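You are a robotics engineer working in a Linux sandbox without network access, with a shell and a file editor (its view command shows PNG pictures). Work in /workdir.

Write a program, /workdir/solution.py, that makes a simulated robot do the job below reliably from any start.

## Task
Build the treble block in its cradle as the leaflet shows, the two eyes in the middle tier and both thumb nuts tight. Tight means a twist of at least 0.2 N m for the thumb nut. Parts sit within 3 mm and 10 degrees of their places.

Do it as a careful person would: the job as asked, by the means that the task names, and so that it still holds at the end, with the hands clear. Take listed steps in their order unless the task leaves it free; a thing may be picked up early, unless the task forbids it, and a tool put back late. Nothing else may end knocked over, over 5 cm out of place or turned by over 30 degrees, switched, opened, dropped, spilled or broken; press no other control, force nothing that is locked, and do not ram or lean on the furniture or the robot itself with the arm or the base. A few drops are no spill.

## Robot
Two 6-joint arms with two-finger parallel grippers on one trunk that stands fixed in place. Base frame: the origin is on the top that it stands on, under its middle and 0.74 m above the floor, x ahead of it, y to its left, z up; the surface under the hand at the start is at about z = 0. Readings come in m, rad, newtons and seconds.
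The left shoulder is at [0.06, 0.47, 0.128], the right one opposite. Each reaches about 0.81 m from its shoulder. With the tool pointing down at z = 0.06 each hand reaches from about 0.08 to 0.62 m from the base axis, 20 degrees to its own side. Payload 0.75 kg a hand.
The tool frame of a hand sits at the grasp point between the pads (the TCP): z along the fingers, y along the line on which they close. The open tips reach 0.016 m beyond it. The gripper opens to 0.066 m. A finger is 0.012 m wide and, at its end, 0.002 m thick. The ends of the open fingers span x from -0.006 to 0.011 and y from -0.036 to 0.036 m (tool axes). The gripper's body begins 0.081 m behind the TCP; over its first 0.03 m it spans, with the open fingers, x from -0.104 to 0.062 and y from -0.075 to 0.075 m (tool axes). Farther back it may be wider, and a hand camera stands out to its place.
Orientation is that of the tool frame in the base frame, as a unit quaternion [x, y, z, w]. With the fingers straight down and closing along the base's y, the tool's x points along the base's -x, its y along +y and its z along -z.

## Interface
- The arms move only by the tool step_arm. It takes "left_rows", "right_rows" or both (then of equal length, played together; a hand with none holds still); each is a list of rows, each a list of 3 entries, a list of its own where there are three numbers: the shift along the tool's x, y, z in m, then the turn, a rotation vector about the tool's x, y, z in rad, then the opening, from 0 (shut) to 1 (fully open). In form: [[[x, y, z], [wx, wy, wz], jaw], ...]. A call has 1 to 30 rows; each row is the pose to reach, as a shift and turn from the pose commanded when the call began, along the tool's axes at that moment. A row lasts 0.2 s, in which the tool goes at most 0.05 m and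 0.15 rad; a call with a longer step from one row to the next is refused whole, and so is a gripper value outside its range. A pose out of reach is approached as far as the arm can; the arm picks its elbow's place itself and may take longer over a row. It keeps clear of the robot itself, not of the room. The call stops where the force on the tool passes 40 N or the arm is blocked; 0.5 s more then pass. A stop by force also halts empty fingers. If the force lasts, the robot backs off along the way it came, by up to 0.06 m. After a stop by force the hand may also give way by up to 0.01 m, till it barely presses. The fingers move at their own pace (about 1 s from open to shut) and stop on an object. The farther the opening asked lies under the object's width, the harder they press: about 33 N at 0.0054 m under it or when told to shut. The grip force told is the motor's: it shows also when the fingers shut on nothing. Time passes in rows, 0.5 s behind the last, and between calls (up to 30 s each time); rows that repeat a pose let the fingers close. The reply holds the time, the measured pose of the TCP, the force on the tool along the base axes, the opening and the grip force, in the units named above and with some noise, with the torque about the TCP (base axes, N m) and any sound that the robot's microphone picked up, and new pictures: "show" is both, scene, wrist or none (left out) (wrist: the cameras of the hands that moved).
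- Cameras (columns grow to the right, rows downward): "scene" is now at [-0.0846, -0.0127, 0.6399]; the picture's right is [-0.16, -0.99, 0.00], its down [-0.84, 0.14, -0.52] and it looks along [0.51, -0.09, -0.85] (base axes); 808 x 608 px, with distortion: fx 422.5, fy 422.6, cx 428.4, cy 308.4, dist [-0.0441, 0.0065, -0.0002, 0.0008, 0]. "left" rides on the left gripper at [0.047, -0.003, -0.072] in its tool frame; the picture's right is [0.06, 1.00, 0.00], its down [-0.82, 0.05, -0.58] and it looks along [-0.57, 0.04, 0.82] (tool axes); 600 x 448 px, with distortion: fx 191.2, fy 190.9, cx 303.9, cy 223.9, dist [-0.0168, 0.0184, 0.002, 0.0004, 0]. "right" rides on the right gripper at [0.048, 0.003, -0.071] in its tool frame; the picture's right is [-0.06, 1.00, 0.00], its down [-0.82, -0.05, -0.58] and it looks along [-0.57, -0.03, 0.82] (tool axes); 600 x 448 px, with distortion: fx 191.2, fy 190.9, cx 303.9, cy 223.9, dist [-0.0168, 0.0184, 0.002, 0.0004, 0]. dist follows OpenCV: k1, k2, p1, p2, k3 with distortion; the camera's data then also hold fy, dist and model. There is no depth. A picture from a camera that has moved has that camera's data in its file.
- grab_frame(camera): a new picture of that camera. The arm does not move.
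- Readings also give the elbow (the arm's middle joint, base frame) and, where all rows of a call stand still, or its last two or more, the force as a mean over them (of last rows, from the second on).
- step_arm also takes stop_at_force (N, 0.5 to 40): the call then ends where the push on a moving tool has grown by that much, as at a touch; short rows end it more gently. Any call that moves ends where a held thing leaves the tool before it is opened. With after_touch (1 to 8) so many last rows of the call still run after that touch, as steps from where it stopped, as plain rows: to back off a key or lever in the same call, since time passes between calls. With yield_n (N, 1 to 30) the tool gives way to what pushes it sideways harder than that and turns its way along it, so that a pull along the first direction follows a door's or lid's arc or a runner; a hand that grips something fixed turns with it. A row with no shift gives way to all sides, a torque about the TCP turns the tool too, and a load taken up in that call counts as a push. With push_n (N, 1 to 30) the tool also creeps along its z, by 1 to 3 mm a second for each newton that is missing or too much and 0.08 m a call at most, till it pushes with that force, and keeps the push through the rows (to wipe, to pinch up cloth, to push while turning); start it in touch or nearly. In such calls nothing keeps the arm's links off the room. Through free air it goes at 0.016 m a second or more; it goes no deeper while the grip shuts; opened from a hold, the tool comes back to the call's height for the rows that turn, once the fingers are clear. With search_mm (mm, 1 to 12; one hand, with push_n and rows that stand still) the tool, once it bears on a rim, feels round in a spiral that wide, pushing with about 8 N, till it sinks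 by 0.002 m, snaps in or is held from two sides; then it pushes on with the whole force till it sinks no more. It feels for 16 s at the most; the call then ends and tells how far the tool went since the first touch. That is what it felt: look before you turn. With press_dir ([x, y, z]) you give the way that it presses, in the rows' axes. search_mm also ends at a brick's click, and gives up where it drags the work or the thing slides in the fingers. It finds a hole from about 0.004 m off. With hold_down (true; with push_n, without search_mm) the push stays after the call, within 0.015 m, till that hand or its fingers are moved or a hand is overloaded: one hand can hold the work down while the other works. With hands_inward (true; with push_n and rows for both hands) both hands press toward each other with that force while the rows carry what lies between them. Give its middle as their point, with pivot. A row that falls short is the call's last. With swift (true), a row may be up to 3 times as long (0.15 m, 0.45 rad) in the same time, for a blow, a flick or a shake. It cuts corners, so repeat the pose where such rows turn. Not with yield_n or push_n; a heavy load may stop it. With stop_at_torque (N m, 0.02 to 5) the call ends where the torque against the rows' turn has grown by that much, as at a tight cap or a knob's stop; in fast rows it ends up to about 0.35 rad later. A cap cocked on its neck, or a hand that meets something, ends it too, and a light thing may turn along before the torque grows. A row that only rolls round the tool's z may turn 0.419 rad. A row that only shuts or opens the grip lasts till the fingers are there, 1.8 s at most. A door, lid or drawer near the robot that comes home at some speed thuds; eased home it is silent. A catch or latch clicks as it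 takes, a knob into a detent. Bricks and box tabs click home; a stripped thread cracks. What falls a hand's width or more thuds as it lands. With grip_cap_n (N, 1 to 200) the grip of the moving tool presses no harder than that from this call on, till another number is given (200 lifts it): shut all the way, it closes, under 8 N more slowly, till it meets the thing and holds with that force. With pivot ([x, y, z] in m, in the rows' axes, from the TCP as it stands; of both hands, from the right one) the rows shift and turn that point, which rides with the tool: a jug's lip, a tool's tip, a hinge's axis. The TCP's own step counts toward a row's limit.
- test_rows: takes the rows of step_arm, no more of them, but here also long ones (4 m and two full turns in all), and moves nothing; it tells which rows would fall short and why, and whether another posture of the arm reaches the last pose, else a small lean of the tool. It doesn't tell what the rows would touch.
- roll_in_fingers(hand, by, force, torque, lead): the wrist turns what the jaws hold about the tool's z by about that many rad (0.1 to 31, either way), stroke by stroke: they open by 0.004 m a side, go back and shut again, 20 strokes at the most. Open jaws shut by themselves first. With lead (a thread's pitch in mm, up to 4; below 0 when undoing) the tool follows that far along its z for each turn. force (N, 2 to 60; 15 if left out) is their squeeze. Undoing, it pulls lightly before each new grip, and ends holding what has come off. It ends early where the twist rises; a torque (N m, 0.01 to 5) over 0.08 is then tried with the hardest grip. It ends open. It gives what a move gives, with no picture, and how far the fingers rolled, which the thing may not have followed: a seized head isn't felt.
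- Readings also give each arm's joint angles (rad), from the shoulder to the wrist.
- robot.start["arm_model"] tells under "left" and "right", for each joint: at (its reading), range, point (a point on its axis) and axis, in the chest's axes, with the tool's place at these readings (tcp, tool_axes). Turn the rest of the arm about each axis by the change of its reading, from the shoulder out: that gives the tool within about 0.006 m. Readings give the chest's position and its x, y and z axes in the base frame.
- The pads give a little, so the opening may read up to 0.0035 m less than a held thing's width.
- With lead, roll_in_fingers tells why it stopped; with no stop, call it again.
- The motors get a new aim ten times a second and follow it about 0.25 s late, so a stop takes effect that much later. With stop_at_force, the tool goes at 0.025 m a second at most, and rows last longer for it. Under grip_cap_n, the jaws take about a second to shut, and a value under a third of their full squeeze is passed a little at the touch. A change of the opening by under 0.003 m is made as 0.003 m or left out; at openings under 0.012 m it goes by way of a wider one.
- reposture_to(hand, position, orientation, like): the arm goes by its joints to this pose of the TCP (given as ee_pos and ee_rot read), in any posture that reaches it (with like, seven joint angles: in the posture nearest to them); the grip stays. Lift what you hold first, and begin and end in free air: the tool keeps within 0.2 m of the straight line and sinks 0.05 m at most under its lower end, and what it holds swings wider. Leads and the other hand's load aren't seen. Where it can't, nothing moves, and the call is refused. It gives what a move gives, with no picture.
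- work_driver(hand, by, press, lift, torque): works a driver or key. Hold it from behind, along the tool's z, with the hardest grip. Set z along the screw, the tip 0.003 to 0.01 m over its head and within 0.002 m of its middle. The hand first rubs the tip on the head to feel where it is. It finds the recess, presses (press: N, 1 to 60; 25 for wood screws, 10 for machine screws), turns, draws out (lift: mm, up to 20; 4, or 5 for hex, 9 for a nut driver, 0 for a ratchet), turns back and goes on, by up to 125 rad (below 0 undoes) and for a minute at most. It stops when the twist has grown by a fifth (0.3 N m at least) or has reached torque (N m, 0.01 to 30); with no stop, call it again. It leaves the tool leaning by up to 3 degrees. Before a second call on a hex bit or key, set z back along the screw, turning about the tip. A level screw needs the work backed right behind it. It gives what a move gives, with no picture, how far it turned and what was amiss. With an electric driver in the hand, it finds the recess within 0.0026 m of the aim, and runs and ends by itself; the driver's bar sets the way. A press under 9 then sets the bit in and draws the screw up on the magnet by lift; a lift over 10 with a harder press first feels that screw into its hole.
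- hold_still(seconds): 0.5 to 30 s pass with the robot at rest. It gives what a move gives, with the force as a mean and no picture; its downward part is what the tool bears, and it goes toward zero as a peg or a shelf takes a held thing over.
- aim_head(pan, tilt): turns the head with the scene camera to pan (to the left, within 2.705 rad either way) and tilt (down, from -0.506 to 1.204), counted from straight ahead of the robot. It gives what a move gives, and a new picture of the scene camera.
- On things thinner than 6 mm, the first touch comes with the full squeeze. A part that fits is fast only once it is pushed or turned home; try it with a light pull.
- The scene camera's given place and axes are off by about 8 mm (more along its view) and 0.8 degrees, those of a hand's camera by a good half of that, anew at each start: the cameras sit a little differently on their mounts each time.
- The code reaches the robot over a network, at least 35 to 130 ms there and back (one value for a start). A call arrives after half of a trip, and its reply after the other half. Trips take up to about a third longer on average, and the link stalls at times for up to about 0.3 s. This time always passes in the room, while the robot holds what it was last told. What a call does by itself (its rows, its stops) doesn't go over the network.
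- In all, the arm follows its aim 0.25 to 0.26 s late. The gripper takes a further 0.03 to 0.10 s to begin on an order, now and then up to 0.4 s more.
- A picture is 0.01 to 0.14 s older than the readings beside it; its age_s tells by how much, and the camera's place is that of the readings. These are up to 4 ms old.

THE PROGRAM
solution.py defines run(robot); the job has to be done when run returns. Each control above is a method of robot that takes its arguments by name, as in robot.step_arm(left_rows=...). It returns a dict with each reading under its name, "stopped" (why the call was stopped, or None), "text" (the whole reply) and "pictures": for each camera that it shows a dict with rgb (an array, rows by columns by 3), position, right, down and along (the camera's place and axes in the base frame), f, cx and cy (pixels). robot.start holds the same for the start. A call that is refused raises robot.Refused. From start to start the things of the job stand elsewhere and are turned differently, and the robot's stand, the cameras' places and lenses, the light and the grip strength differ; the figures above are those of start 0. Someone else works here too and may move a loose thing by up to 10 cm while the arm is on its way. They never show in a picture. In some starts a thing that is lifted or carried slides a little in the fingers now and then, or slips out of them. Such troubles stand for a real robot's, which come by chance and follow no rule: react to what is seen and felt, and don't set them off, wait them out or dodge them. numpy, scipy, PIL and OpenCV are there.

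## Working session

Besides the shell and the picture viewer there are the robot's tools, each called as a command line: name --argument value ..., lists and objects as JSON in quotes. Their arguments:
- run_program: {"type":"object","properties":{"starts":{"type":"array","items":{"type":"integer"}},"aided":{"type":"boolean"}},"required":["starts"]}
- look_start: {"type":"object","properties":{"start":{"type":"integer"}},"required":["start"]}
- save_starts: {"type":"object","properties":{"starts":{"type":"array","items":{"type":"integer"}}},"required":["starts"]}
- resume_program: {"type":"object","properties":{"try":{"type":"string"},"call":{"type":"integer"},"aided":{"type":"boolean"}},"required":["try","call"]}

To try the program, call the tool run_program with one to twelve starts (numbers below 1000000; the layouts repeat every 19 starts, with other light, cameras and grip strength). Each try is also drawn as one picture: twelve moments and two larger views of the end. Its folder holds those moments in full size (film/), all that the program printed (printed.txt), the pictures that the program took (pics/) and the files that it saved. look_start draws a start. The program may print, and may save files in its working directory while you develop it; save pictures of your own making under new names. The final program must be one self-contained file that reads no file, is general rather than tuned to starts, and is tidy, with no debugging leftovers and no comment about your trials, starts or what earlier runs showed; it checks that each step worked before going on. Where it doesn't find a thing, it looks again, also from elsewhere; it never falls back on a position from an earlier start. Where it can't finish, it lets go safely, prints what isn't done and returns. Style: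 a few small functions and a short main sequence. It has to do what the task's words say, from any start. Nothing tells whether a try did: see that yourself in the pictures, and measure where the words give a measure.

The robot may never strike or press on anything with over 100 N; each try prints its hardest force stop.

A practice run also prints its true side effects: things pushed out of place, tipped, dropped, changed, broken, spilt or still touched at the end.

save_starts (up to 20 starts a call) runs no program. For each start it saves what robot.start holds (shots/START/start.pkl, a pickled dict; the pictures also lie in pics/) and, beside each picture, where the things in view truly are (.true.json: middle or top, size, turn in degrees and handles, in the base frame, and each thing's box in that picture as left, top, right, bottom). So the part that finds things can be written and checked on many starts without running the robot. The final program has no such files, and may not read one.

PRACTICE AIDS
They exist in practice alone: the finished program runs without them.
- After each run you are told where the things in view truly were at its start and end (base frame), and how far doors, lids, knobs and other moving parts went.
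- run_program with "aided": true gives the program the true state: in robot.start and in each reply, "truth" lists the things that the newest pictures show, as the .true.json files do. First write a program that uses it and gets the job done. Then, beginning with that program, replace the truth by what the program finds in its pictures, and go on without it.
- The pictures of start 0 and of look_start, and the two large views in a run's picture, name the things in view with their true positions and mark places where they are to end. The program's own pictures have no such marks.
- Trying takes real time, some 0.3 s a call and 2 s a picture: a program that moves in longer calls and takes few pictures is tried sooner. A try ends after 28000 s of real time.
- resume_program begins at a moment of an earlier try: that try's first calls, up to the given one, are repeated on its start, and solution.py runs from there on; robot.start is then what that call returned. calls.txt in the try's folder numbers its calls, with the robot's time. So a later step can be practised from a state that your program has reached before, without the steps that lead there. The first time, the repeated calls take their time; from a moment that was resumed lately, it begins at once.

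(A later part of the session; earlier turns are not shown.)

```bash
cd /workdir && cat s/g_world.py
```

```text
# ---------------------------------------------------------------- looking

STOCK = {"cradle": 1, "bolted cheek": 1, "partition": 2, "strapped cheek": 1, "wooden spacer": 4,
         "small eye": 1, "large eye": 1, "bush": 3, "sheave": 3, "nut": 2}
TWINS = {"bush": "nut", "nut": "bush", "small eye": "large eye", "large eye": "small eye"}
FAIR_FIT, GOOD_FIT = 0.75, 1.0  # the share of edges that fit, plus half the score of the colours
# Turn toward the middle, radius, height, lean, side lean and roll of the tool for each calibration picture.
SWEEP = ((0.1, 0.46, 0.18, 0.0, 0.0, 0.0), (0.15, 0.3, 0.17, -0.2, 0.2, 0.9), (0.6, 0.27, 0.21, 0.1, 0.0, -0.7),
         (1.15, 0.3, 0.17, -0.1, -0.2, 0.2), (1.2, 0.47, 0.17, 0.1, 0.0, 1.5), (0.9, 0.5, 0.17, 0.25, 0.0, 2.6),
         (0.8, 0.38, 0.24, 0.3, 0.3, 1.0), (1.0, 0.5, 0.17, 0.45, -0.1, -0.1), (0.95, 0.52, 0.16, 0.2, 0.1, -1.3),
         (0.6, 0.46, 0.17, 0.1, -0.3, -2.4), (0.45, 0.38, 0.2, 0.4, -0.3, -0.6))


def likely_poses(table, relief, kind, spot):
    """Of all the ways in which a part may lie at this spot, those that suit the colours best, upright or not."""
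    body, sight, poses = BODIES[kind], (spot - table.eye) / (spot - table.eye)[2], []
    for k, up in enumerate(np.linspace(1, -1, 120)[:120 if kind == "nut" else 70]):
        for spin in np.arange(0, 2 * np.pi / LOOKS_ALIKE[kind], 0.3):
            R = turn(2, 2.4 * k) @ turn(1, np.arccos(up)) @ turn(2, spin)
            T = pose(R, spot - R @ (body.min(0) + body.max(0)) / 2)
            poses += [shifted(T, sight * rise) for rise in relief.rests(apply(T, body[::2]))
                      if spot[2] + rise < table.eye[2] - 0.05]
    if np.ptp(body) < 0.03:
        return poses
    fits = [table.match(kind, T, np.full(2, int(np.ptp(body) / 4 / CELL) + 4)) for T in poses]
    poses = [T for _, _, T in sorted(fits, key=lambda fit: -fit[0] * max(fit[1], 0))]
    return [T for T in poses if tilt_of(T) < 0.01][:8] + poses[:40]


class World:
    """The arms, the things on the table, and the looking that keeps both known."""

    def __init__(self, robot):
        self.robot, self.belief, self.head = robot, Belief(), Camera("scene")
        self.arms = [Arm(robot, side) for side in SIDES]
        self.things, self.table, self.leaflet = [], TABLE, None
        self.errors = [self.head.error] + [error for arm in self.arms for error in arm.errors]
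        for error in self.errors:
            self.belief.doubt(error, error.sigma)

    def loose(self, kind=None):
        return [t for t in self.things if not t.built and not t.holder and kind in (None, t.kind)]

    def one(self, kind):
        if kind in self.missing():
            raise Trouble(f"the {kind} was not found")
        return next(thing for thing in self.things if thing.kind == kind)

    def relief(self, without=None, floor=0.0):
        return Relief([t for t in self.things if not t.holder and t is not without], self.table, self.leaflet, floor)

    def obstacles(self):
        """The relief to keep clear of. While the tall bolted cheek is lost, it may stand anywhere."""
        return self.relief(floor=STUD_TOP + 0.012 if "bolted cheek" in self.missing() else 0.0)

    def park(self, arm):
        q = np.array([0.1 * SIDES[arm.side], -0.3, 1.6, 0, 1.7, 0])
        if abs(arm.goal - q).max() > 0.01:
            arm.travel(q, self.obstacles())

    def make_room(self, arm):
        for other in self.arms:
            if other is not arm:
                self.park(other)

    def view(self, camera, reply):
        """The camera's picture, less what the hands, the arms and the leaflet hide."""
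        view, back = camera.view(reply), inv(camera.place())
        ball = np.vstack([np.eye(3), -np.eye(3)]) * 0.055
        for arm in self.arms:
            hand = apply(back @ arm.tool(), HAND_POINTS + HAND_SPREAD * arm.width)
            pieces = [hand[HAND_SPREAD[:, 1] > 0], hand[HAND_SPREAD[:, 1] < 0]]
            if arm is not camera.arm:
                at = chain(arm.q, arm.side)[2]
                joints = [at[0] * [1, 1, 0], at[0], at[2], at[3]]
                pieces += [hand[HAND_SPREAD[:, 1] == 0]]
                pieces += [apply(back, np.vstack([a + ball, b + ball])) for a, b in zip(joints, joints[1:])]
            for piece in pieces:
                if (piece[:, 2] > 0.01).any():
                    view.cover(piece[piece[:, 2] > 0.01], 4)
        if self.leaflet is not None:
            sheet = apply(back, np.vstack([np.linspace(a, b, 9) for a in self.leaflet for b in self.leaflet]))
            if (sheet[:, 2] > 0.01).any():
                view.cover(sheet[sheet[:, 2] > 0.01], 3)
        return view

    def sightings(self, view, camera, known=(), least=0.38):
        """What the picture shows on the table besides the known things: kind, pose and quality, best first."""
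        table, found = TableMap(view, camera.place(), self.table), []
        for thing in known:
            table.strike(thing.kind, thing.place())
        for kind, T, score in table.things(STOCK):
            fits = [(k, *fit_level([(view, camera.place())], k, T)) for k in {kind, TWINS.get(kind, kind)}]
            kind, T, share = max(fits, key=lambda fit: fit[2])
            if share > least and share + score > least + 0.6:
                found.append((kind, T, share + score))
        return sorted(found, key=lambda sighting: -sighting[2])

    def missing(self):
        return [kind for kind, n in STOCK.items() if sum(thing.kind == kind for thing in self.things) < n]

    def add(self, kind, T, sigma=LYING):
        self.things.append(Thing(kind, T))
        self.belief.doubt(self.things[-1], sigma)
        return self.things[-1]

    def forget(self, *things):
        self.things = [thing for thing in self.things if thing not in things]

    def drift(self, arm):
        """What the last picture told about this arm's local error fades as the hand moves on."""
        move = untwist(inv(arm.pictured) @ forward(arm.q, arm.side))
        keep = 0.95 * np.exp(-np.linalg.norm(move[:3]) / 0.15 - np.linalg.norm(move[3:]) / 0.7)
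        arm.local.value, arm.pictured = arm.local.value * keep, forward(arm.q, arm.side)
        self.belief.doubt(arm.local, arm.local.sigma * np.sqrt(1 - keep ** 2), keep)

    def edges_in(self, view, camera, things):
        """The visible edges of each of these things."""
        back, eye = inv(camera.place()), camera.place()[:3, 3]
        near = [(t, back @ t.place()) for t in self.things
                if camera.arm is None or np.linalg.norm(t.place()[:3, 3] - eye) < 0.42]
        edges = {}
        for thing, T in near:
            if thing in things:
                others = [(t.kind, at) for t, at in near if t is not thing and
                          (t.holder or gap(t.place(), thing.place()) < (0.25 if t.kind == "bolted cheek" else 0.12))]
                edges[thing] = visible_edges(view, thing.kind, T, others)
        return {thing: e for thing, e in edges.items() if len(e) >= 25}

    def track(self, view, camera, things, reach=4):
        """Fits the things' edges in the picture. Returns for each thing in sight the share of edges that fit."""
        edges, shares = self.edges_in(view, camera, things), {}
        shifts = {}
        for thing, e in edges.items():
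            T = inv(camera.place()) @ thing.place()
            uv, normal = view.across(apply(T, e[:, :3]), e[:, 3:] @ T[:3, :3].T)[:2]
            shift, score = view.best_shift(uv, normal, reach)
            if score > 0.12:
                shifts[thing] = (e[:, :3].mean(0), view.pixels(apply(T, e[:, :3].mean(0))) + shift)

        def evidence(step):
            back, found = inv(camera.place()), []
            if step is None:
                return [(t, *spot_evidence(view, back @ t.place(), *spot, 1.5)) for t, spot in shifts.items()]
            if step == 2.5:
                edges.update(self.edges_in(view, camera, shifts))
            for thing in shifts:
                H, g, shares[thing] = edge_evidence(view, edges[thing], back @ thing.place(), step)
                if step > 2.5 or shares[thing] > 0.35:
                    found.append((thing, H, g))
            return found

        self.belief.update(camera, evidence, (None, 4, 3, 2.5, 2, 1.5))
        return {thing: shares.get(thing, 0) for thing in edges}

    def look(self, arm, also=(), reach=4):
        """Takes in the picture of the arm's last move. Returns the share of fitting edges of each thing in sight."""
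        self.drift(arm)
        arm.view = self.view(arm.camera, arm.reply)
        things = [t for t in self.things if not t.built or t.kind == "bolted cheek" or t in also]
        shares = self.track(arm.view, arm.camera, things, reach)
        self.debug(arm, shares)  #DBG
        return shares

    def go_and_look(self, arm, q):
        """Looks from these joint angles, or from wherever the arm is held up on its way there."""
        self.make_room(arm)
        try:
            arm.travel(q, self.obstacles(), show=True)
        except Stopped:
            arm.rise(0.03, show=True)
        return self.look(arm)

    def forget_moved(self, view, camera, shares):
        """Forgets the loose things that are gone from their places, or show up nearby. Tells if there are any."""
        unseen = [thing for thing in self.loose() if shares.get(thing, 0) < 0.3]
        gone = [thing for thing in unseen if thing in shares and self.in_plain_sight(view, camera, thing)]
        for kind, T, quality in self.sightings(view, camera, self.things):
            if quality > 1.3 and kind not in self.missing() + [thing.kind for thing in gone]:
                gone += [thing for thing in unseen if thing.kind == kind and 0.015 < gap(T, thing.T) < 0.12][:1]
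        gone and print("gone", [(t.kind, t.T[:2, 3].round(3), shares.get(t)) for t in gone])  #DBG
        self.forget(*gone)
        return bool(gone)

    def in_plain_sight(self, view, camera, thing):
        edges = self.edges_in(view, camera, [thing]).get(thing, ())
        near = camera.arm is None or np.linalg.norm(thing.T[:3, 3] - camera.place()[:3, 3]) < 0.25
        return near and thing.kind != "cradle" and len(edges) > 0.4 * sum(len(p.rims) for p in SHAPES[thing.kind])

    def views(self, first):
        """Pictures of the table, one after the other: the first arm's last one, the head's, and a sweep of each hand."""
        if first:
            shares = self.look(first)
            yield first.view, first.camera, shares
        view = self.overview()
        yield view, self.head, self.track(view, self.head, self.loose())
        for arm in self.arms:
            for q in self.sweep(arm):
                shares = self.go_and_look(arm, q)
                yield arm.view, arm.camera, shares

    def leads(self, first):
        """Kinds and spots worth a close look. Mere patches of a missing part's colour wait till after a sweep."""
        patches = []
        for view, camera, shares in self.views(first):
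            self.forget_moved(view, camera, shares)
            if self.missing():
                table, relief = self.unexplained(view, camera), self.relief()
                patches += [(kind, relief.meets(table.eye, blob)) for kind in self.missing()
                            for blob in table.blobs(kind)[:3]]
                for kind, T, _ in self.sightings(view, camera, self.things):
                    yield from ((alike, apply(T, UP * SIGHT_LEVEL)) for alike in (kind, TWINS.get(kind)))
                yield from patches if camera is self.head else ()
            if not self.missing():
                return
        yield from patches

    def recount(self, first=None):
        """Checks where things are, and goes on looking while a part is missing. A fair fit is the last resort."""
        tried = []
        for kind, spot in self.leads(first):
            new = all(other != kind or np.linalg.norm(spot - at) > 0.02 for other, at, *_ in tried)
            if kind in self.missing() and new and np.hypot(spot[0] - 0.06, abs(spot[1]) - 0.47) > 0.112:
                tried.append((kind, spot, *self.examine(kind, spot)))
                self.adopt(kind, *tried[-1][2:], GOOD_FIT)
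        for kind, _, quality, T in sorted(tried, key=lambda fit: -fit[2]):
            if quality <= GOOD_FIT:
                self.adopt(kind, quality, T, FAIR_FIT)

    def adopt(self, kind, quality, T, least):
        if quality > least and kind in self.missing():
            return self.add(kind, T, LYING if T[2, 3] == 0 else spread(2, 60))

    def unexplained(self, view, camera):
        table = TableMap(view, camera.place(), self.table)
        table.explain([(thing.kind, thing.place()) for thing in self.things])
        return table

    def peeks(self, spot):
        """Up to three ways to look closely at a spot, from different sides."""
        relief = self.obstacles()
        ways = [Way(arm, grip, 1, flat(*spot[:2], yaw, max(spot[2], relief.floor - 0.05)), relief, 0, 0.12)
                for arm in self.arms for grip in PEEKS for yaw in np.arange(12) * np.pi / 6]
        ways, chosen = cheapest(ways, len(ways)), []
        while ways and len(chosen) < 3:
            way = ways[0]
            chosen.append(way)
            ways = [w for w in ways if gap(w.tool @ w.arm.camera.mount, way.tool @ way.arm.camera.mount) > 0.055]
            ways.sort(key=lambda other: other.cost + other.grip.cost + 3 * (other.arm is not way.arm))
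        return chosen

    def examine(self, kind, spot, starts=()):
        """Looks for a part that may lie any way up near a spot, or in one of these poses. Returns quality and pose."""
        relief, starts, shots, tables, fit = self.relief(), list(starts), [], [], (0, None)
        ways = self.peeks(spot)
        print("examine", kind, spot.round(3), len(ways))  #DBG
        for way in ways:
            way.arm.jaw = OPENING
            self.go_and_look(way.arm, way.arm.joints_for(way.tool))
            shots.append((way.arm.view, way.arm.camera.place()))
            tables.append(self.unexplained(way.arm.view, way.arm.camera))
            spots = [relief.meets(tables[-1].eye, blob) for blob in tables[-1].blobs(kind)]
            for other in [other for other in spots if np.hypot(*(other - spot)[:2]) < 0.04][:1]:
                starts += likely_poses(tables[-1], relief, kind, other)
            if starts and len(shots) >= min(2, len(ways)):
                fit = self.best_pose(shots, tables, kind, starts)
            if not starts or fit[0] > GOOD_FIT:
                break
        return fit

    def best_pose(self, shots, tables, kind, starts):
        """Fits a part's edges from each of these poses. Returns quality and pose of the best fit that can stand."""
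        relief, fits = self.relief(), [(0, None)]
        others = [(thing.kind, thing.T) for thing in self.things if gap(thing.T, starts[0]) < 0.12]
        rough = [fit_edges(shots, kind, start, spread(3, 100), (8, 6, 4), others) for start in starts]
        for T, _ in sorted(rough, key=lambda fit: -fit[1])[:60]:
            T, share = fit_edges(shots, kind, T, spread(3, 100), (4, 3, 2, 2), others)
            if T[2, 2] < 0 and kind not in ONE_WAY_UP:
                T = T @ pose(turn(0, np.pi), UP * BODIES[kind][:, 2].max())
            propped = relief.heights(apply(T, BODIES[kind]), SNUG).any()
            level = tilt_of(T) < (0.1 if propped else 0.6)
            if level and T[2, 3] < 4 * MM:
                T, share = fit_level(shots, kind, T, 0, others)
            rim = apply(T, np.vstack([prism.outline() for prism in SHAPES[kind]]))
            sunk = np.mean(rim[:, 2] < relief.heights(rim, SNUG) - 3 * MM)
            if share > 0.45 and relief.clearance(apply(T, BODIES[kind]), EASY) < 5 * MM:
                colour = np.mean([table.match(kind, T, np.array([1, 1]))[1] for table in tables])
                fits.append((share + colour / 2 + 0.08 * level - max(0, sunk - 0.1), T))
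        quality, T = max(fits, key=lambda fit: fit[0])  #DBG
        print("fit", kind, "%.2f" % quality, T is not None and (T[:3, 3].round(3), "tilt %.0f" % np.degrees(tilt_of(T))))  #DBG
        return max(fits, key=lambda fit: fit[0])

    def sweep(self, arm):
        """Joint angles from which the hand's camera sees its half of the table, turned all sorts of ways."""
        relief, sign = self.relief(), -SIDES[arm.side]
        for heading, radius, height, lean, side_lean, roll in SWEEP:
            R = turn(2, sign * heading)
            T = pose(R @ turn(1, -lean) @ turn(0, sign * side_lean) @ DOWN @ turn(2, sign * roll),
                     shoulder(arm.side) * [1, 1, 0] + R[:, 0] * radius + UP * height)
            q = inverse(T, arm.side)
            if room_to_limits(q) > 0 and relief.clearance(apply(T, arm.cloud()), WIDE) > 0.025:
                yield q

    def overview(self):
        for arm in self.arms:
            self.park(arm)
        return self.view(self.head, self.robot.aim_head(pan=0.0, tilt=1.0))

    def find_furniture(self):
        """Finds the table's edges and the leaflet. Returns the head's picture."""
        for arm in self.arms:
            self.park(arm)
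        self.leaflet = None
        view = self.overview()
        self.table, self.leaflet = TableMap(view, self.head.place()).furniture()
        view.cover(apply(inv(self.head.place()), self.leaflet), 8)
        return view

    def pin_down(self, view, camera):
        """Pairs what a hand camera shows with the things, under the shift that most pairs share."""
        found = self.sightings(view, camera, least=0.3)
        pairs = [(thing, T) for kind, T, _ in found for thing in self.loose(kind) if gap(T, thing.T) < 0.07]
        shifts = np.array([T[:2, 3] - thing.T[:2, 3] for thing, T in pairs]).reshape(-1, 2)
        votes = [np.exp(-((shifts - s) ** 2).sum(1) / 0.015 ** 2).sum() - 10 * np.hypot(*s) for s in shifts]
        back, middle = inv(camera.place()), UP * SIGHT_LEVEL
        spots = [(thing, view.pixels(apply(back @ T, middle))) for (thing, T), s in zip(pairs, shifts)
                 if np.hypot(*(s - shifts[np.argmax(votes)])) < 0.02]
        return spots

    def take_spots(self, view, camera, spots):
        self.belief.update(camera, lambda _: [
            (t, *spot_evidence(view, inv(camera.place()) @ t.T, UP * SIGHT_LEVEL, uv, 2)) for t, uv in spots], range(3))

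    def survey(self):
        """Finds the things with the head, then calibrates the arms on them."""
        view = self.find_furniture()
        for kind, T, _ in self.sightings(view, self.head):
            if kind in self.missing() and all(gap(T, thing.T) > 0.015 for thing in self.things):
                self.add(kind, T)
        print("table", self.table.ravel().round(3), self.leaflet[:2, :2].ravel().round(3), self.missing())  #DBG
        self.track(view, self.head, self.things)
        shots = [(self.head, view, None)]
        for arm in self.arms:
            for q in self.sweep(arm):
                arm.travel(q, self.obstacles(), show=True)
                self.drift(arm)
                view = self.view(arm.camera, arm.reply)
                self.take_spots(view, arm.camera, self.pin_down(view, arm.camera))
                shots.append((arm.camera, view, arm.q))
            self.park(arm)
        for reach in (5, 3):
            self.calibrate(shots, reach)
        self.find_furniture()
        self.recount()

    def calibrate(self, shots, reach):
        """Goes through the pictures anew, by their edges, starting from what they have given so far."""
        for error in self.errors:
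            self.belief.doubt(error, error.sigma)
        for thing in self.things:
            self.belief.doubt(thing, LYING)
        now = [arm.q for arm in self.arms]
        for camera, view, q in shots:
            if camera.arm:
                camera.arm.set_joints(q)
                self.drift(camera.arm)
            shares = self.track(view, camera, self.things, reach)
            print("poor", camera.name, " ".join(f"{s:.2f}" for s in shares.values())) if reach < 4 and np.mean(list(shares.values())) < 0.75 else 0  #DBG
        for arm, q in zip(self.arms, now):
            arm.set_joints(q)
            reach < 4 and print(arm.side, *[(e.value * 1e3).round(1) for e in arm.errors])  #DBG
```

```bash
cd /workdir && cat s/d_belief.py s/c_view.py
```

```text
# ---------------------------------------------------------------- what is known, and how well

LYING = spread((15, 15, 0.05), (0.3, 0.3, 200))


class Belief:
    """A Kalman filter over poses and joint errors, six numbers to each unknown."""

    def __init__(self):
        self.unknowns, self.P = [], np.zeros((0, 0))

    def slot(self, unknown):
        k = 6 * self.unknowns.index(unknown)
        return slice(k, k + 6)

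    def doubt(self, unknown, sigma, keep=0.0):
        """Adds doubt about an unknown; keep is the share that stays of what was known."""
        if unknown not in self.unknowns:
            self.unknowns.append(unknown)
            self.P = np.pad(self.P, (0, 6))
        k = self.slot(unknown)
        self.P[k] *= keep
        self.P[:, k] *= keep
        self.P[k, k] += np.diag(sigma ** 2) if sigma.ndim == 1 else sigma @ sigma.T

    def slopes(self, links, thing):
        """How the thing moves before the camera, in its own frame, as each unknown changes."""
        J = np.zeros((6, len(self.P)))
        back = inv(thing.place())
        for unknown, frame, gear in links:
            J[:, self.slot(unknown)] -= adjoint(back @ frame) @ gear
        for unknown, frame, gear in thing.links():
            J[:, self.slot(unknown)] += adjoint(back @ frame) @ gear
        return J

    def attach(self, thing, arm):
        """From now on the thing's pose counts from this arm's tool."""
        F = np.eye(len(self.P))
        F[self.slot(thing)] = self.slopes(arm.links(), thing)
        self.P = F @ self.P @ F.T
        thing.T, thing.holder, arm.load = inv(arm.tool()) @ thing.T, arm, thing

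    def update(self, camera, evidence, rounds):
        """Takes in evidence(round), a list of (thing, H, g), anew in each round as the unknowns move."""
        moved = np.zeros(len(self.P))
        floor = np.diag(spread(0.1, 2) ** 2)
        for step in rounds:
            H, g, links = np.zeros_like(self.P), np.zeros(len(self.P)), camera.links()
            for thing, H1, g1 in evidence(step):
                J = self.slopes(links, thing)
                capped = J.T @ np.linalg.inv(np.eye(6) + H1 @ floor)
                H, g = H + capped @ H1 @ J, g + capped @ g1
            blend = np.eye(len(H)) + self.P @ H
            change = np.linalg.solve(blend, self.P @ g - moved)
            moved += change
            for unknown, part in zip(self.unknowns, change.reshape(-1, 6)):
                unknown.change(part)
        self.P = np.linalg.solve(blend, self.P)
        self.P = (self.P + self.P.T) / 2


class Error:
    """Six numbers by which a model is off."""

    def __init__(self, sigma):
        self.sigma, self.value = sigma, np.zeros(6)

    def change(self, by):
        self.value = self.value + by


class Thing:
    """A part. Its pose T counts from the base, or from the tool while an arm holds it."""

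    def __init__(self, kind, T):
        self.kind, self.T, self.holder, self.built, self.share = kind, T, None, False, 1.0

    def change(self, by):
        self.T = self.T @ twist(by * [1, 1, 1, 1, 1, LOOKS_ALIKE[self.kind] < 3])

    def place(self):
        return self.holder.tool() @ self.T if self.holder else self.T

    def links(self):
        return (self.holder.links() if self.holder else []) + [(self, self.place(), np.eye(6))]


class Camera:
    """A camera on an arm, or on the head, with the error of its mount."""

    def __init__(self, name, arm=None):
        self.name, self.arm, self.mount = name, arm, None
        self.error = Error(spread(6, 10) if arm is None else spread(4, 6))

    def place(self):
        return (self.arm.tool() if self.arm else np.eye(4)) @ self.mount @ twist(self.error.value)

    def links(self):
        return (self.arm.links() if self.arm else []) + [(self.error, self.place(), np.eye(6))]

    def view(self, reply):
        view = View(reply["pictures"][self.name])
        if self.arm is None:
            self.mount = view.told
        elif self.mount is None:
            self.mount = inv(forward(self.arm.q, self.name)) @ view.told
        return view


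# ---------------------------------------------------------------- pictures

class View:
    """A picture with its lens; free marks what the robot does not hide."""

    def __init__(self, picture):
        self.rgb = picture["rgb"].astype(np.float32)
        self.focal, self.centre = np.array([picture["f"], picture["fy"]]), np.array([picture["cx"], picture["cy"]])
        self.lens = picture["dist"]
        axes = np.c_[picture["right"], picture["down"], picture["along"]]
        self.told = pose(Rotation.from_matrix(axes).as_matrix(), picture["position"])
        self.free = np.ones(self.rgb.shape[:2], np.uint8)
        self.grain = None

    def pixels(self, points):
        x, y = (np.clip(points[..., k] / np.maximum(points[..., 2], 1e-4), -2.5, 2.5) for k in (0, 1))
        k1, k2, p1, p2, k3 = self.lens
        r = x * x + y * y
        bulge = 1 + r * (k1 + r * (k2 + r * k3))
        bent = [x * bulge + 2 * p1 * x * y + p2 * (r + 2 * x * x), y * bulge + p1 * (r + 2 * y * y) + 2 * p2 * x * y]
        return np.stack(bent, -1) * self.focal + self.centre

    def shows(self, points):
        uv = self.pixels(points)
        inside = (points[..., 2] > 0.02) & ((uv > 3) & (uv < np.array(self.free.shape[::-1]) - 4)).all(-1)
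        inside[inside] = self.free[uv[inside][:, 1].astype(int), uv[inside][:, 0].astype(int)] > 0
        return inside

    def cover(self, points, margin):
        """Marks the hull of these points as hidden."""
        hull = cv2.convexHull(self.pixels(points).astype(np.int32))
        cv2.fillConvexPoly(self.free, hull, 0)
        cv2.polylines(self.free, [hull], True, 0, 2 * margin)

    def across(self, points, tangents):
        """For edge points: pixel, normal, and how the pixel moves along the normal as the point moves."""
        uv = self.pixels(points)
        slope = np.stack([self.pixels(points + 1e-5 * e) - uv for e in np.eye(3)], -1) / 1e-5
        along = np.einsum("nij,nj->ni", slope, tangents) + 1e-9
        normal = along[:, ::-1] * [-1, 1] / np.linalg.norm(along, axis=1)[:, None]
        return uv, normal, np.einsum("ni,nij->nj", normal, slope), np.linalg.norm(along, axis=1) * 1.5 * MM

    def nearest_edge(self, uv, normal, reach):
        """How far along each normal the picture has an edge, and how clear that is."""
        steps = np.arange(-reach - 1, reach + 1.01, 0.5)
        line, aside = uv[:, None] + steps[:, None] * normal[:, None], (normal[:, ::-1] * [1, -1])[:, None]
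        profile = sum(cv2.remap(self.rgb, (line + k * aside).astype(np.float32), None, cv2.INTER_CUBIC,
                                borderMode=cv2.BORDER_REPLICATE) for k in (-0.8, 0, 0.8)) / 3
        rise = np.linalg.norm(profile[:, 2:] - profile[:, :-2], axis=2)
        steps, mid = steps[2:-2], rise[:, 1:-1]
        score = ((mid >= rise[:, :-2]) & (mid > rise[:, 2:])) * mid / (mid + 25) * np.exp(-0.85 * (steps / reach) ** 2)
        rows, best = np.arange(len(uv)), score.argmax(1)
        a, b, c = (rise[rows, best + k] for k in range(3))
        found = score[rows, best] > 0
        return steps[best] + found * 0.25 * (a - c) / np.minimum(a - 2 * b + c, -1e-6), found * b * b / (b * b + 225)

    def best_shift(self, uv, normal, reach):
        """The shift of these edge points that lays them best on edges of their own direction, and its score."""
        if self.grain is None:
            soft = cv2.GaussianBlur(self.rgb, (0, 0), 0.8)
            gx, gy = cv2.Sobel(soft, -1, 1, 0) / 8, cv2.Sobel(soft, -1, 0, 1) / 8
            grain = np.dstack([(gx * gx - gy * gy).sum(2), 2 * (gx * gy).sum(2)])
            grain *= (self.free / ((gx * gx + gy * gy).sum(2) + 64))[..., None]
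            self.grain = cv2.GaussianBlur(grain, (0, 0), 0.8)
        some = np.linspace(0, len(uv) - 1, min(200, len(uv))).astype(int)
        shifts = np.mgrid[-reach:reach + 1, -reach:reach + 1].reshape(2, -1).T
        grain = cv2.remap(self.grain, (uv[some] + shifts[:, None]).astype(np.float32), None, cv2.INTER_LINEAR)
        nx, ny = normal[some].T
        score = (grain[..., 0] * (nx * nx - ny * ny) + grain[..., 1] * 2 * nx * ny).mean(1)
        score *= 1 - 0.25 * (shifts ** 2).sum(1) / reach ** 2  # a ring also half fits a wall's thickness aside
        return shifts[score.argmax()], score.max()


def visible_edges(view, kind, T, others=()):
    """The edges of a thing at T in the camera's frame that neither it nor the others (kind, pose) hide."""
    eye = inv(T)[:3, 3]
    edges = np.vstack([prism.edges(eye) for prism in SHAPES[kind]])
    edges = edges[view.shows(apply(T, edges[:, :3]))]
    for other, at in [(kind, T), *others]:
        back = inv(at)
        for prism in SHAPES[other]:
            edges = edges[~prism.hides(apply(back @ T, edges[:, :3]), back[:3, 3])]
    return edges


def edge_evidence(view, edges, T, reach):
    """Normal equations for a small motion of the thing in its own frame, and the share of edges that fit."""
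    uv, normal, slope, length = view.across(apply(T, edges[:, :3]), edges[:, 3:] @ T[:3, :3].T)
    miss, clear = view.nearest_edge(uv, normal, reach)
    slope = slope @ T[:3, :3]
    rows = np.c_[slope, np.cross(edges[:, :3], slope)]
    weight = clear * np.minimum(1, length / 2) / (1 + (miss * 3 / reach) ** 2)
    return rows.T @ (rows * weight[:, None]), rows.T @ (weight * miss), np.mean((abs(miss) < 0.8) & (clear > 0.15))


def fit_edges(shots, kind, T, give, reaches, others=()):
    """Moves a thing, by about give at a time, till its edges fit the shots (view, camera). Returns pose and share."""
    give = give * [1, 1, 1, 1, 1, LOOKS_ALIKE[kind] < 3] + 1e-6
    for reach in reaches:
        found = []
        for view, camera in shots:
            back = inv(camera)
            edges = visible_edges(view, kind, back @ T, [(other, back @ at) for other, at in others])
            if len(edges) >= 20:
                found.append(edge_evidence(view, edges, back @ T, reach))
        if not found:
            return T, 0
        H, g, shares = map(sum, zip(*found))
        T = T @ twist(np.linalg.solve(H + np.diag(give ** -2), g))
    return T, shares / max(len(found), min(len(shots), 2))


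def fit_level(shots, kind, T, z=0, others=()):
    T, share = fit_edges(shots, kind, upright(T, z), spread((10, 10, 0), (0, 0, 100)), (4, 3, 2, 2), others)
    return upright(T, z), share


def spot_evidence(view, T, point, uv, sigma):
    """Normal equations for a point of the thing that shows at pixel uv."""
    at = apply(T, point)
    slope = np.stack([view.pixels(at + 1e-5 * e) - view.pixels(at) for e in T[:3, :3].T], -1) / 1e-5
    rows = np.c_[slope, np.cross(point, slope)] / sigma
    return rows.T @ rows, rows.T @ (uv - view.pixels(at)) / sigma


# ---------------------------------------------------------------- finding things by colour and outline

CELL = 1.5 * MM
TABLE = np.array([[0.0, -0.76], [0.8, 0.76]])
SIGHT_LEVEL, A3_WIDTH = 8 * MM, 420 * MM
# Mean and spread of log red/green, log blue/green and log brightness, each counted from the table's.
MATERIALS = {"table": ((0.01, 0, -0.05), (0.05, 0.035, 0.2)), "oak": ((0.5, -0.41, -0.15), (0.07, 0.09, 0.28)),
             "board": ((0.38, -0.19, 0), (0.05, 0.05, 0.2)), "blue": ((0.15, 0.14, -0.2), (0.05, 0.05, 0.25)),
             "red": ((0.57, -0.14, -0.5), (0.13, 0.08, 0.38)), "dark": ((0.29, 0.015, -0.78), (0.07, 0.04, 0.28)),
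             "steel": ((0.25, 0.025, -0.05), (0.06, 0.045, 0.32)), "mirror": ((0.06, 0.02, -0.5), (0.09, 0.04, 0.22)),
             "brass": ((0.4, -0.42, -0.66), (0.12, 0.15, 0.33)), "post": ((0.17, -0.06, -0.56), (0.11, 0.07, 0.2))}


class TableMap:
    """A picture redrawn as if from straight above, with how well each cell suits each material (-1 to 1)."""

    def __init__(self, view, camera, bounds=TABLE):
        self.eye = camera[:3, 3]
        x, y = np.meshgrid(*[np.arange(a, b, CELL) for a, b in TABLE.T])
        points = apply(inv(camera), np.dstack([x, y, np.full(x.shape, SIGHT_LEVEL)]))
        near = np.hypot(x - self.eye[0], y - self.eye[1]) < 1.7 * self.eye[2]
        self.seen = near & (x < bounds[1, 0]) & (y > bounds[0, 1]) & (y < bounds[1, 1])
        self.seen &= (np.hypot(x - 0.06, abs(y) - 0.47) > 0.1) & (np.hypot(x, y) > 0.06)
        self.seen[self.seen] = view.shows(points[self.seen])
        uv = np.zeros((*x.shape, 2), np.float32)
        uv[self.seen] = view.pixels(points[self.seen])
        log = np.log(cv2.remap(view.rgb, uv, None, cv2.INTER_LINEAR) + 8)
        bare = self.seen & (log[..., 1] - log[..., 0] > 0.12)
        log -= np.median(log[bare], 0) if bare.any() else 0
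        self.colour = np.dstack([log[..., 0] - log[..., 1], log[..., 2] - log[..., 1], log.mean(2)])
        colours = self.colour[self.seen]
        far = {name: (((colours - mean) / spread) ** 2).sum(1) for name, (mean, spread) in MATERIALS.items()}
        least = np.minimum(np.min(list(far.values()), 0), 12)
        self.suits = {name: np.zeros(x.shape, np.float32) for name in far}
        for name in far:
            self.suits[name][self.seen] = 2 * np.exp((least - far[name]) / 6) - 1
        self.suits["post"] = np.max([self.suits["post"], self.suits["steel"], np.minimum(self.suits["oak"], 0)], 0)
        self.stuff = self.seen & (self.suits["table"] < 0)

    def furniture(self):
        """The table's bounds, and the corners of the leaflet, which leans back from a notch in the bare top."""
        bare = cv2.erode((self.suits["table"] > 0.5).astype(np.uint8), np.ones((5, 5)))
        _, labels, stats, _ = cv2.connectedComponentsWithStats(bare)
        bare = labels == 1 + stats[1:, cv2.CC_STAT_AREA].argmax()
        bounds = TABLE[0] + np.percentile(np.argwhere(bare)[:, ::-1], [0.2, 99.8], axis=0) * CELL
        y = TABLE[0, 1] + np.arange(len(bare)) * CELL
        far = TABLE[0, 0] + (bare * np.arange(bare.shape[1])).max(1) * CELL
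        notch = (far < bounds[1, 0] - 0.1) & (abs(y - bounds[:, 1].mean()) < 0.36)
        if notch.sum() * CELL < 0.3:
            raise Trouble("the leaflet is not in sight")
        foot = np.median(far[notch]) + 0.008
        middle = np.percentile(y[notch & (far < foot + 0.02)], [0.5, 99.5]).mean()
        return bounds, np.array([[foot + back, middle + side, z] for back, z in ((0, 0), (0.155, 0.26))
                                 for side in (-A3_WIDTH / 2, A3_WIDTH / 2)])

    def cells(self, points):
        """Where points in the room show on the map."""
        drop = (self.eye[2] - SIGHT_LEVEL) / np.maximum(self.eye[2] - points[:, 2:], 0.02)
        return (self.eye[:2] + (points[:, :2] - self.eye[:2]) * drop - TABLE[0]) / CELL

    def stencil(self, kind, T):
        """A mask for each material of the thing, the cell of their corner, and the whole outline."""
        def cells(loop, z):
            return self.cells(apply(T, np.c_[loop, np.full(len(loop), z)]))
        faces = []
        for prism in SHAPES[kind]:
            top = [cells(loop, prism.z1) for loop in prism.loops]
            if prism.side:
                both = np.vstack([top[0], cells(prism.loops[0], prism.z0)]).astype(np.float32)
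                faces.append((prism.side, cv2.convexHull(both)[:, 0]))
            faces += [(prism.top, top[0])] + [(None, hole) for hole in top[1:]]
        corner = np.floor(np.vstack([face for _, face in faces]).min(0)).astype(int)
        size = np.ceil(np.vstack([face for _, face in faces]).max(0)).astype(int) - corner + 1
        names, label = [None, *MATERIALS], np.full(size[::-1], -1, np.int16)
        for name, face in faces:
            face = [np.round((face - corner) * 16).astype(np.int32)]
            cv2.fillPoly(label, face, names.index(name), shift=4)
            cv2.polylines(label, face, True, 0, shift=4)
        used = {name for name, _ in faces if name}
        return {name: (label == names.index(name)).astype(np.float32) for name in used}, corner, label >= 0

    @staticmethod
    def window(image, corner, shape):
        rows, columns = (np.arange(corner[1 - k], corner[1 - k] + shape[k]) for k in (0, 1))
        return image.take(rows, 0, mode="clip").take(columns, 1, mode="clip")

    def match(self, kind, T, reach):
        """The best place for a thing within reach cells of T: summed score, mean score and pose."""
        masks, corner, outline = self.stencil(kind, T)
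        shape = np.array(outline.shape) + 2 * reach[::-1]
        score = sum(cv2.matchTemplate(self.window(self.suits[name], corner - reach, shape), mask, cv2.TM_CCORR)
                    for name, mask in masks.items())
        _, best, _, at = cv2.minMaxLoc(score)
        return best, best / sum(mask.sum() for mask in masks.values()), shifted(T, np.r_[(at - reach) * CELL, 0])

    def best_fit(self, kind, middle, reach):
        alike = LOOKS_ALIKE[kind]
        yaws = np.arange(0, 2 * np.pi / alike, np.radians(15))
        best = max((self.match(kind, flat(*middle, yaw), reach) for yaw in yaws), key=lambda fit: fit[0])
        for step in np.radians([6, 3]):
            turns = (-step, 0, step) if alike < 3 else (0,)
            best = max((self.match(kind, best[2] @ flat(yaw=t), np.array([4, 4])) for t in turns), key=lambda f: f[0])
        return best

    def inside(self, rows, columns):
        return np.clip(rows, 0, len(self.seen) - 1), np.clip(columns, 0, self.seen.shape[1] - 1)

    def strike(self, kind, T):
        """Takes a thing off the map. Returns the share of bare table in what shows around it."""
        _, corner, outline = self.stencil(kind, T)
        wide, snug = (cv2.dilate(np.pad(outline, 6).astype(np.uint8), np.ones((n, n))) > 0 for n in (13, 3))
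        ring = self.window(self.suits["table"], corner - 6, wide.shape)[wide & ~snug]
        rows, columns = np.nonzero(snug)
        cells = self.inside(rows + corner[1] - 6, columns + corner[0] - 6)
        self.stuff[cells] = False
        for name in MATERIALS:
            self.suits[name][cells] = 0 if name == "table" else -0.3
        return (ring > 0).sum() / max(1, (ring != 0).sum())

    def things(self, kinds):
        """Kind, pose and score of whatever lies on the table and has not been struck off."""
        found = []
        solid = cv2.morphologyEx(self.stuff.astype(np.uint8), cv2.MORPH_OPEN, np.ones((3, 3)))
        count, labels = cv2.connectedComponents(cv2.dilate(solid, np.ones((3, 3))))
        for patch in (labels == n for n in range(1, count)):
            while True:
                fits = []
                for kind in kinds:
                    main = max(SHAPES[kind], key=lambda prism: prism.radius)
                    cells = np.argwhere(patch & (self.suits[main.top] > 0.3))[:, ::-1]
                    if len(cells) > 0.25 * cv2.contourArea((main.loops[0] / CELL).astype(np.float32)):
                        middle = TABLE[0] + (cells.min(0) + cells.max(0)) / 2 * CELL
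                        fits.append((*self.best_fit(kind, middle, np.ptp(cells, axis=0) // 2 + 8), kind))
                fits = [fit for fit in fits if fit[1] > 0.42]
                if not fits:
                    break
                _, score, T, kind = max(fits, key=lambda fit: fit[0] * fit[1] ** 0.5)
                if self.strike(kind, T) > 0.3:
                    found.append((kind, T, score))
        return found

    def explain(self, things):
        """Takes known things off the map, but for the cells in which something else shows on top of them."""
        explained = np.zeros(self.seen.shape, bool)
        for kind, T in things:
            masks, corner, _ = self.stencil(kind, T)
            for name, mask in masks.items():
                rows, columns = np.nonzero(cv2.dilate(np.pad(mask, 2), np.ones((5, 5))))
                cells = self.inside(rows + corner[1] - 2, columns + corner[0] - 2)
                explained[cells] |= self.suits[name][cells] > 0
        self.suits["brass"] = np.maximum(self.suits["brass"], 0.6 * self.suits["oak"])  # so it looks in bright light
        self.suits["mirror"] = np.minimum(self.suits["mirror"], 0)  # shadows look the same
        for suit in self.suits.values():
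            suit[explained] = np.minimum(suit[explained], 0)

    def blobs(self, kind):
        """The middles of the patches that have the colour of this kind of part, the nearest to its size first."""
        main = max(SHAPES[kind], key=lambda prism: prism.radius)
        share = cv2.blur((self.suits[main.top] > 0.3).astype(np.float32), (5, 5))
        _, _, stats, middles = cv2.connectedComponentsWithStats((share > 0.35).astype(np.uint8))
        size = stats[1:, cv2.CC_STAT_AREA] / cv2.contourArea((main.loops[0] / CELL).astype(np.float32))
        return [np.r_[TABLE[0] + middles[1 + k] * CELL, SIGHT_LEVEL] for k in np.argsort(abs(np.log(size)))
                if size[k] > 0.3]
```

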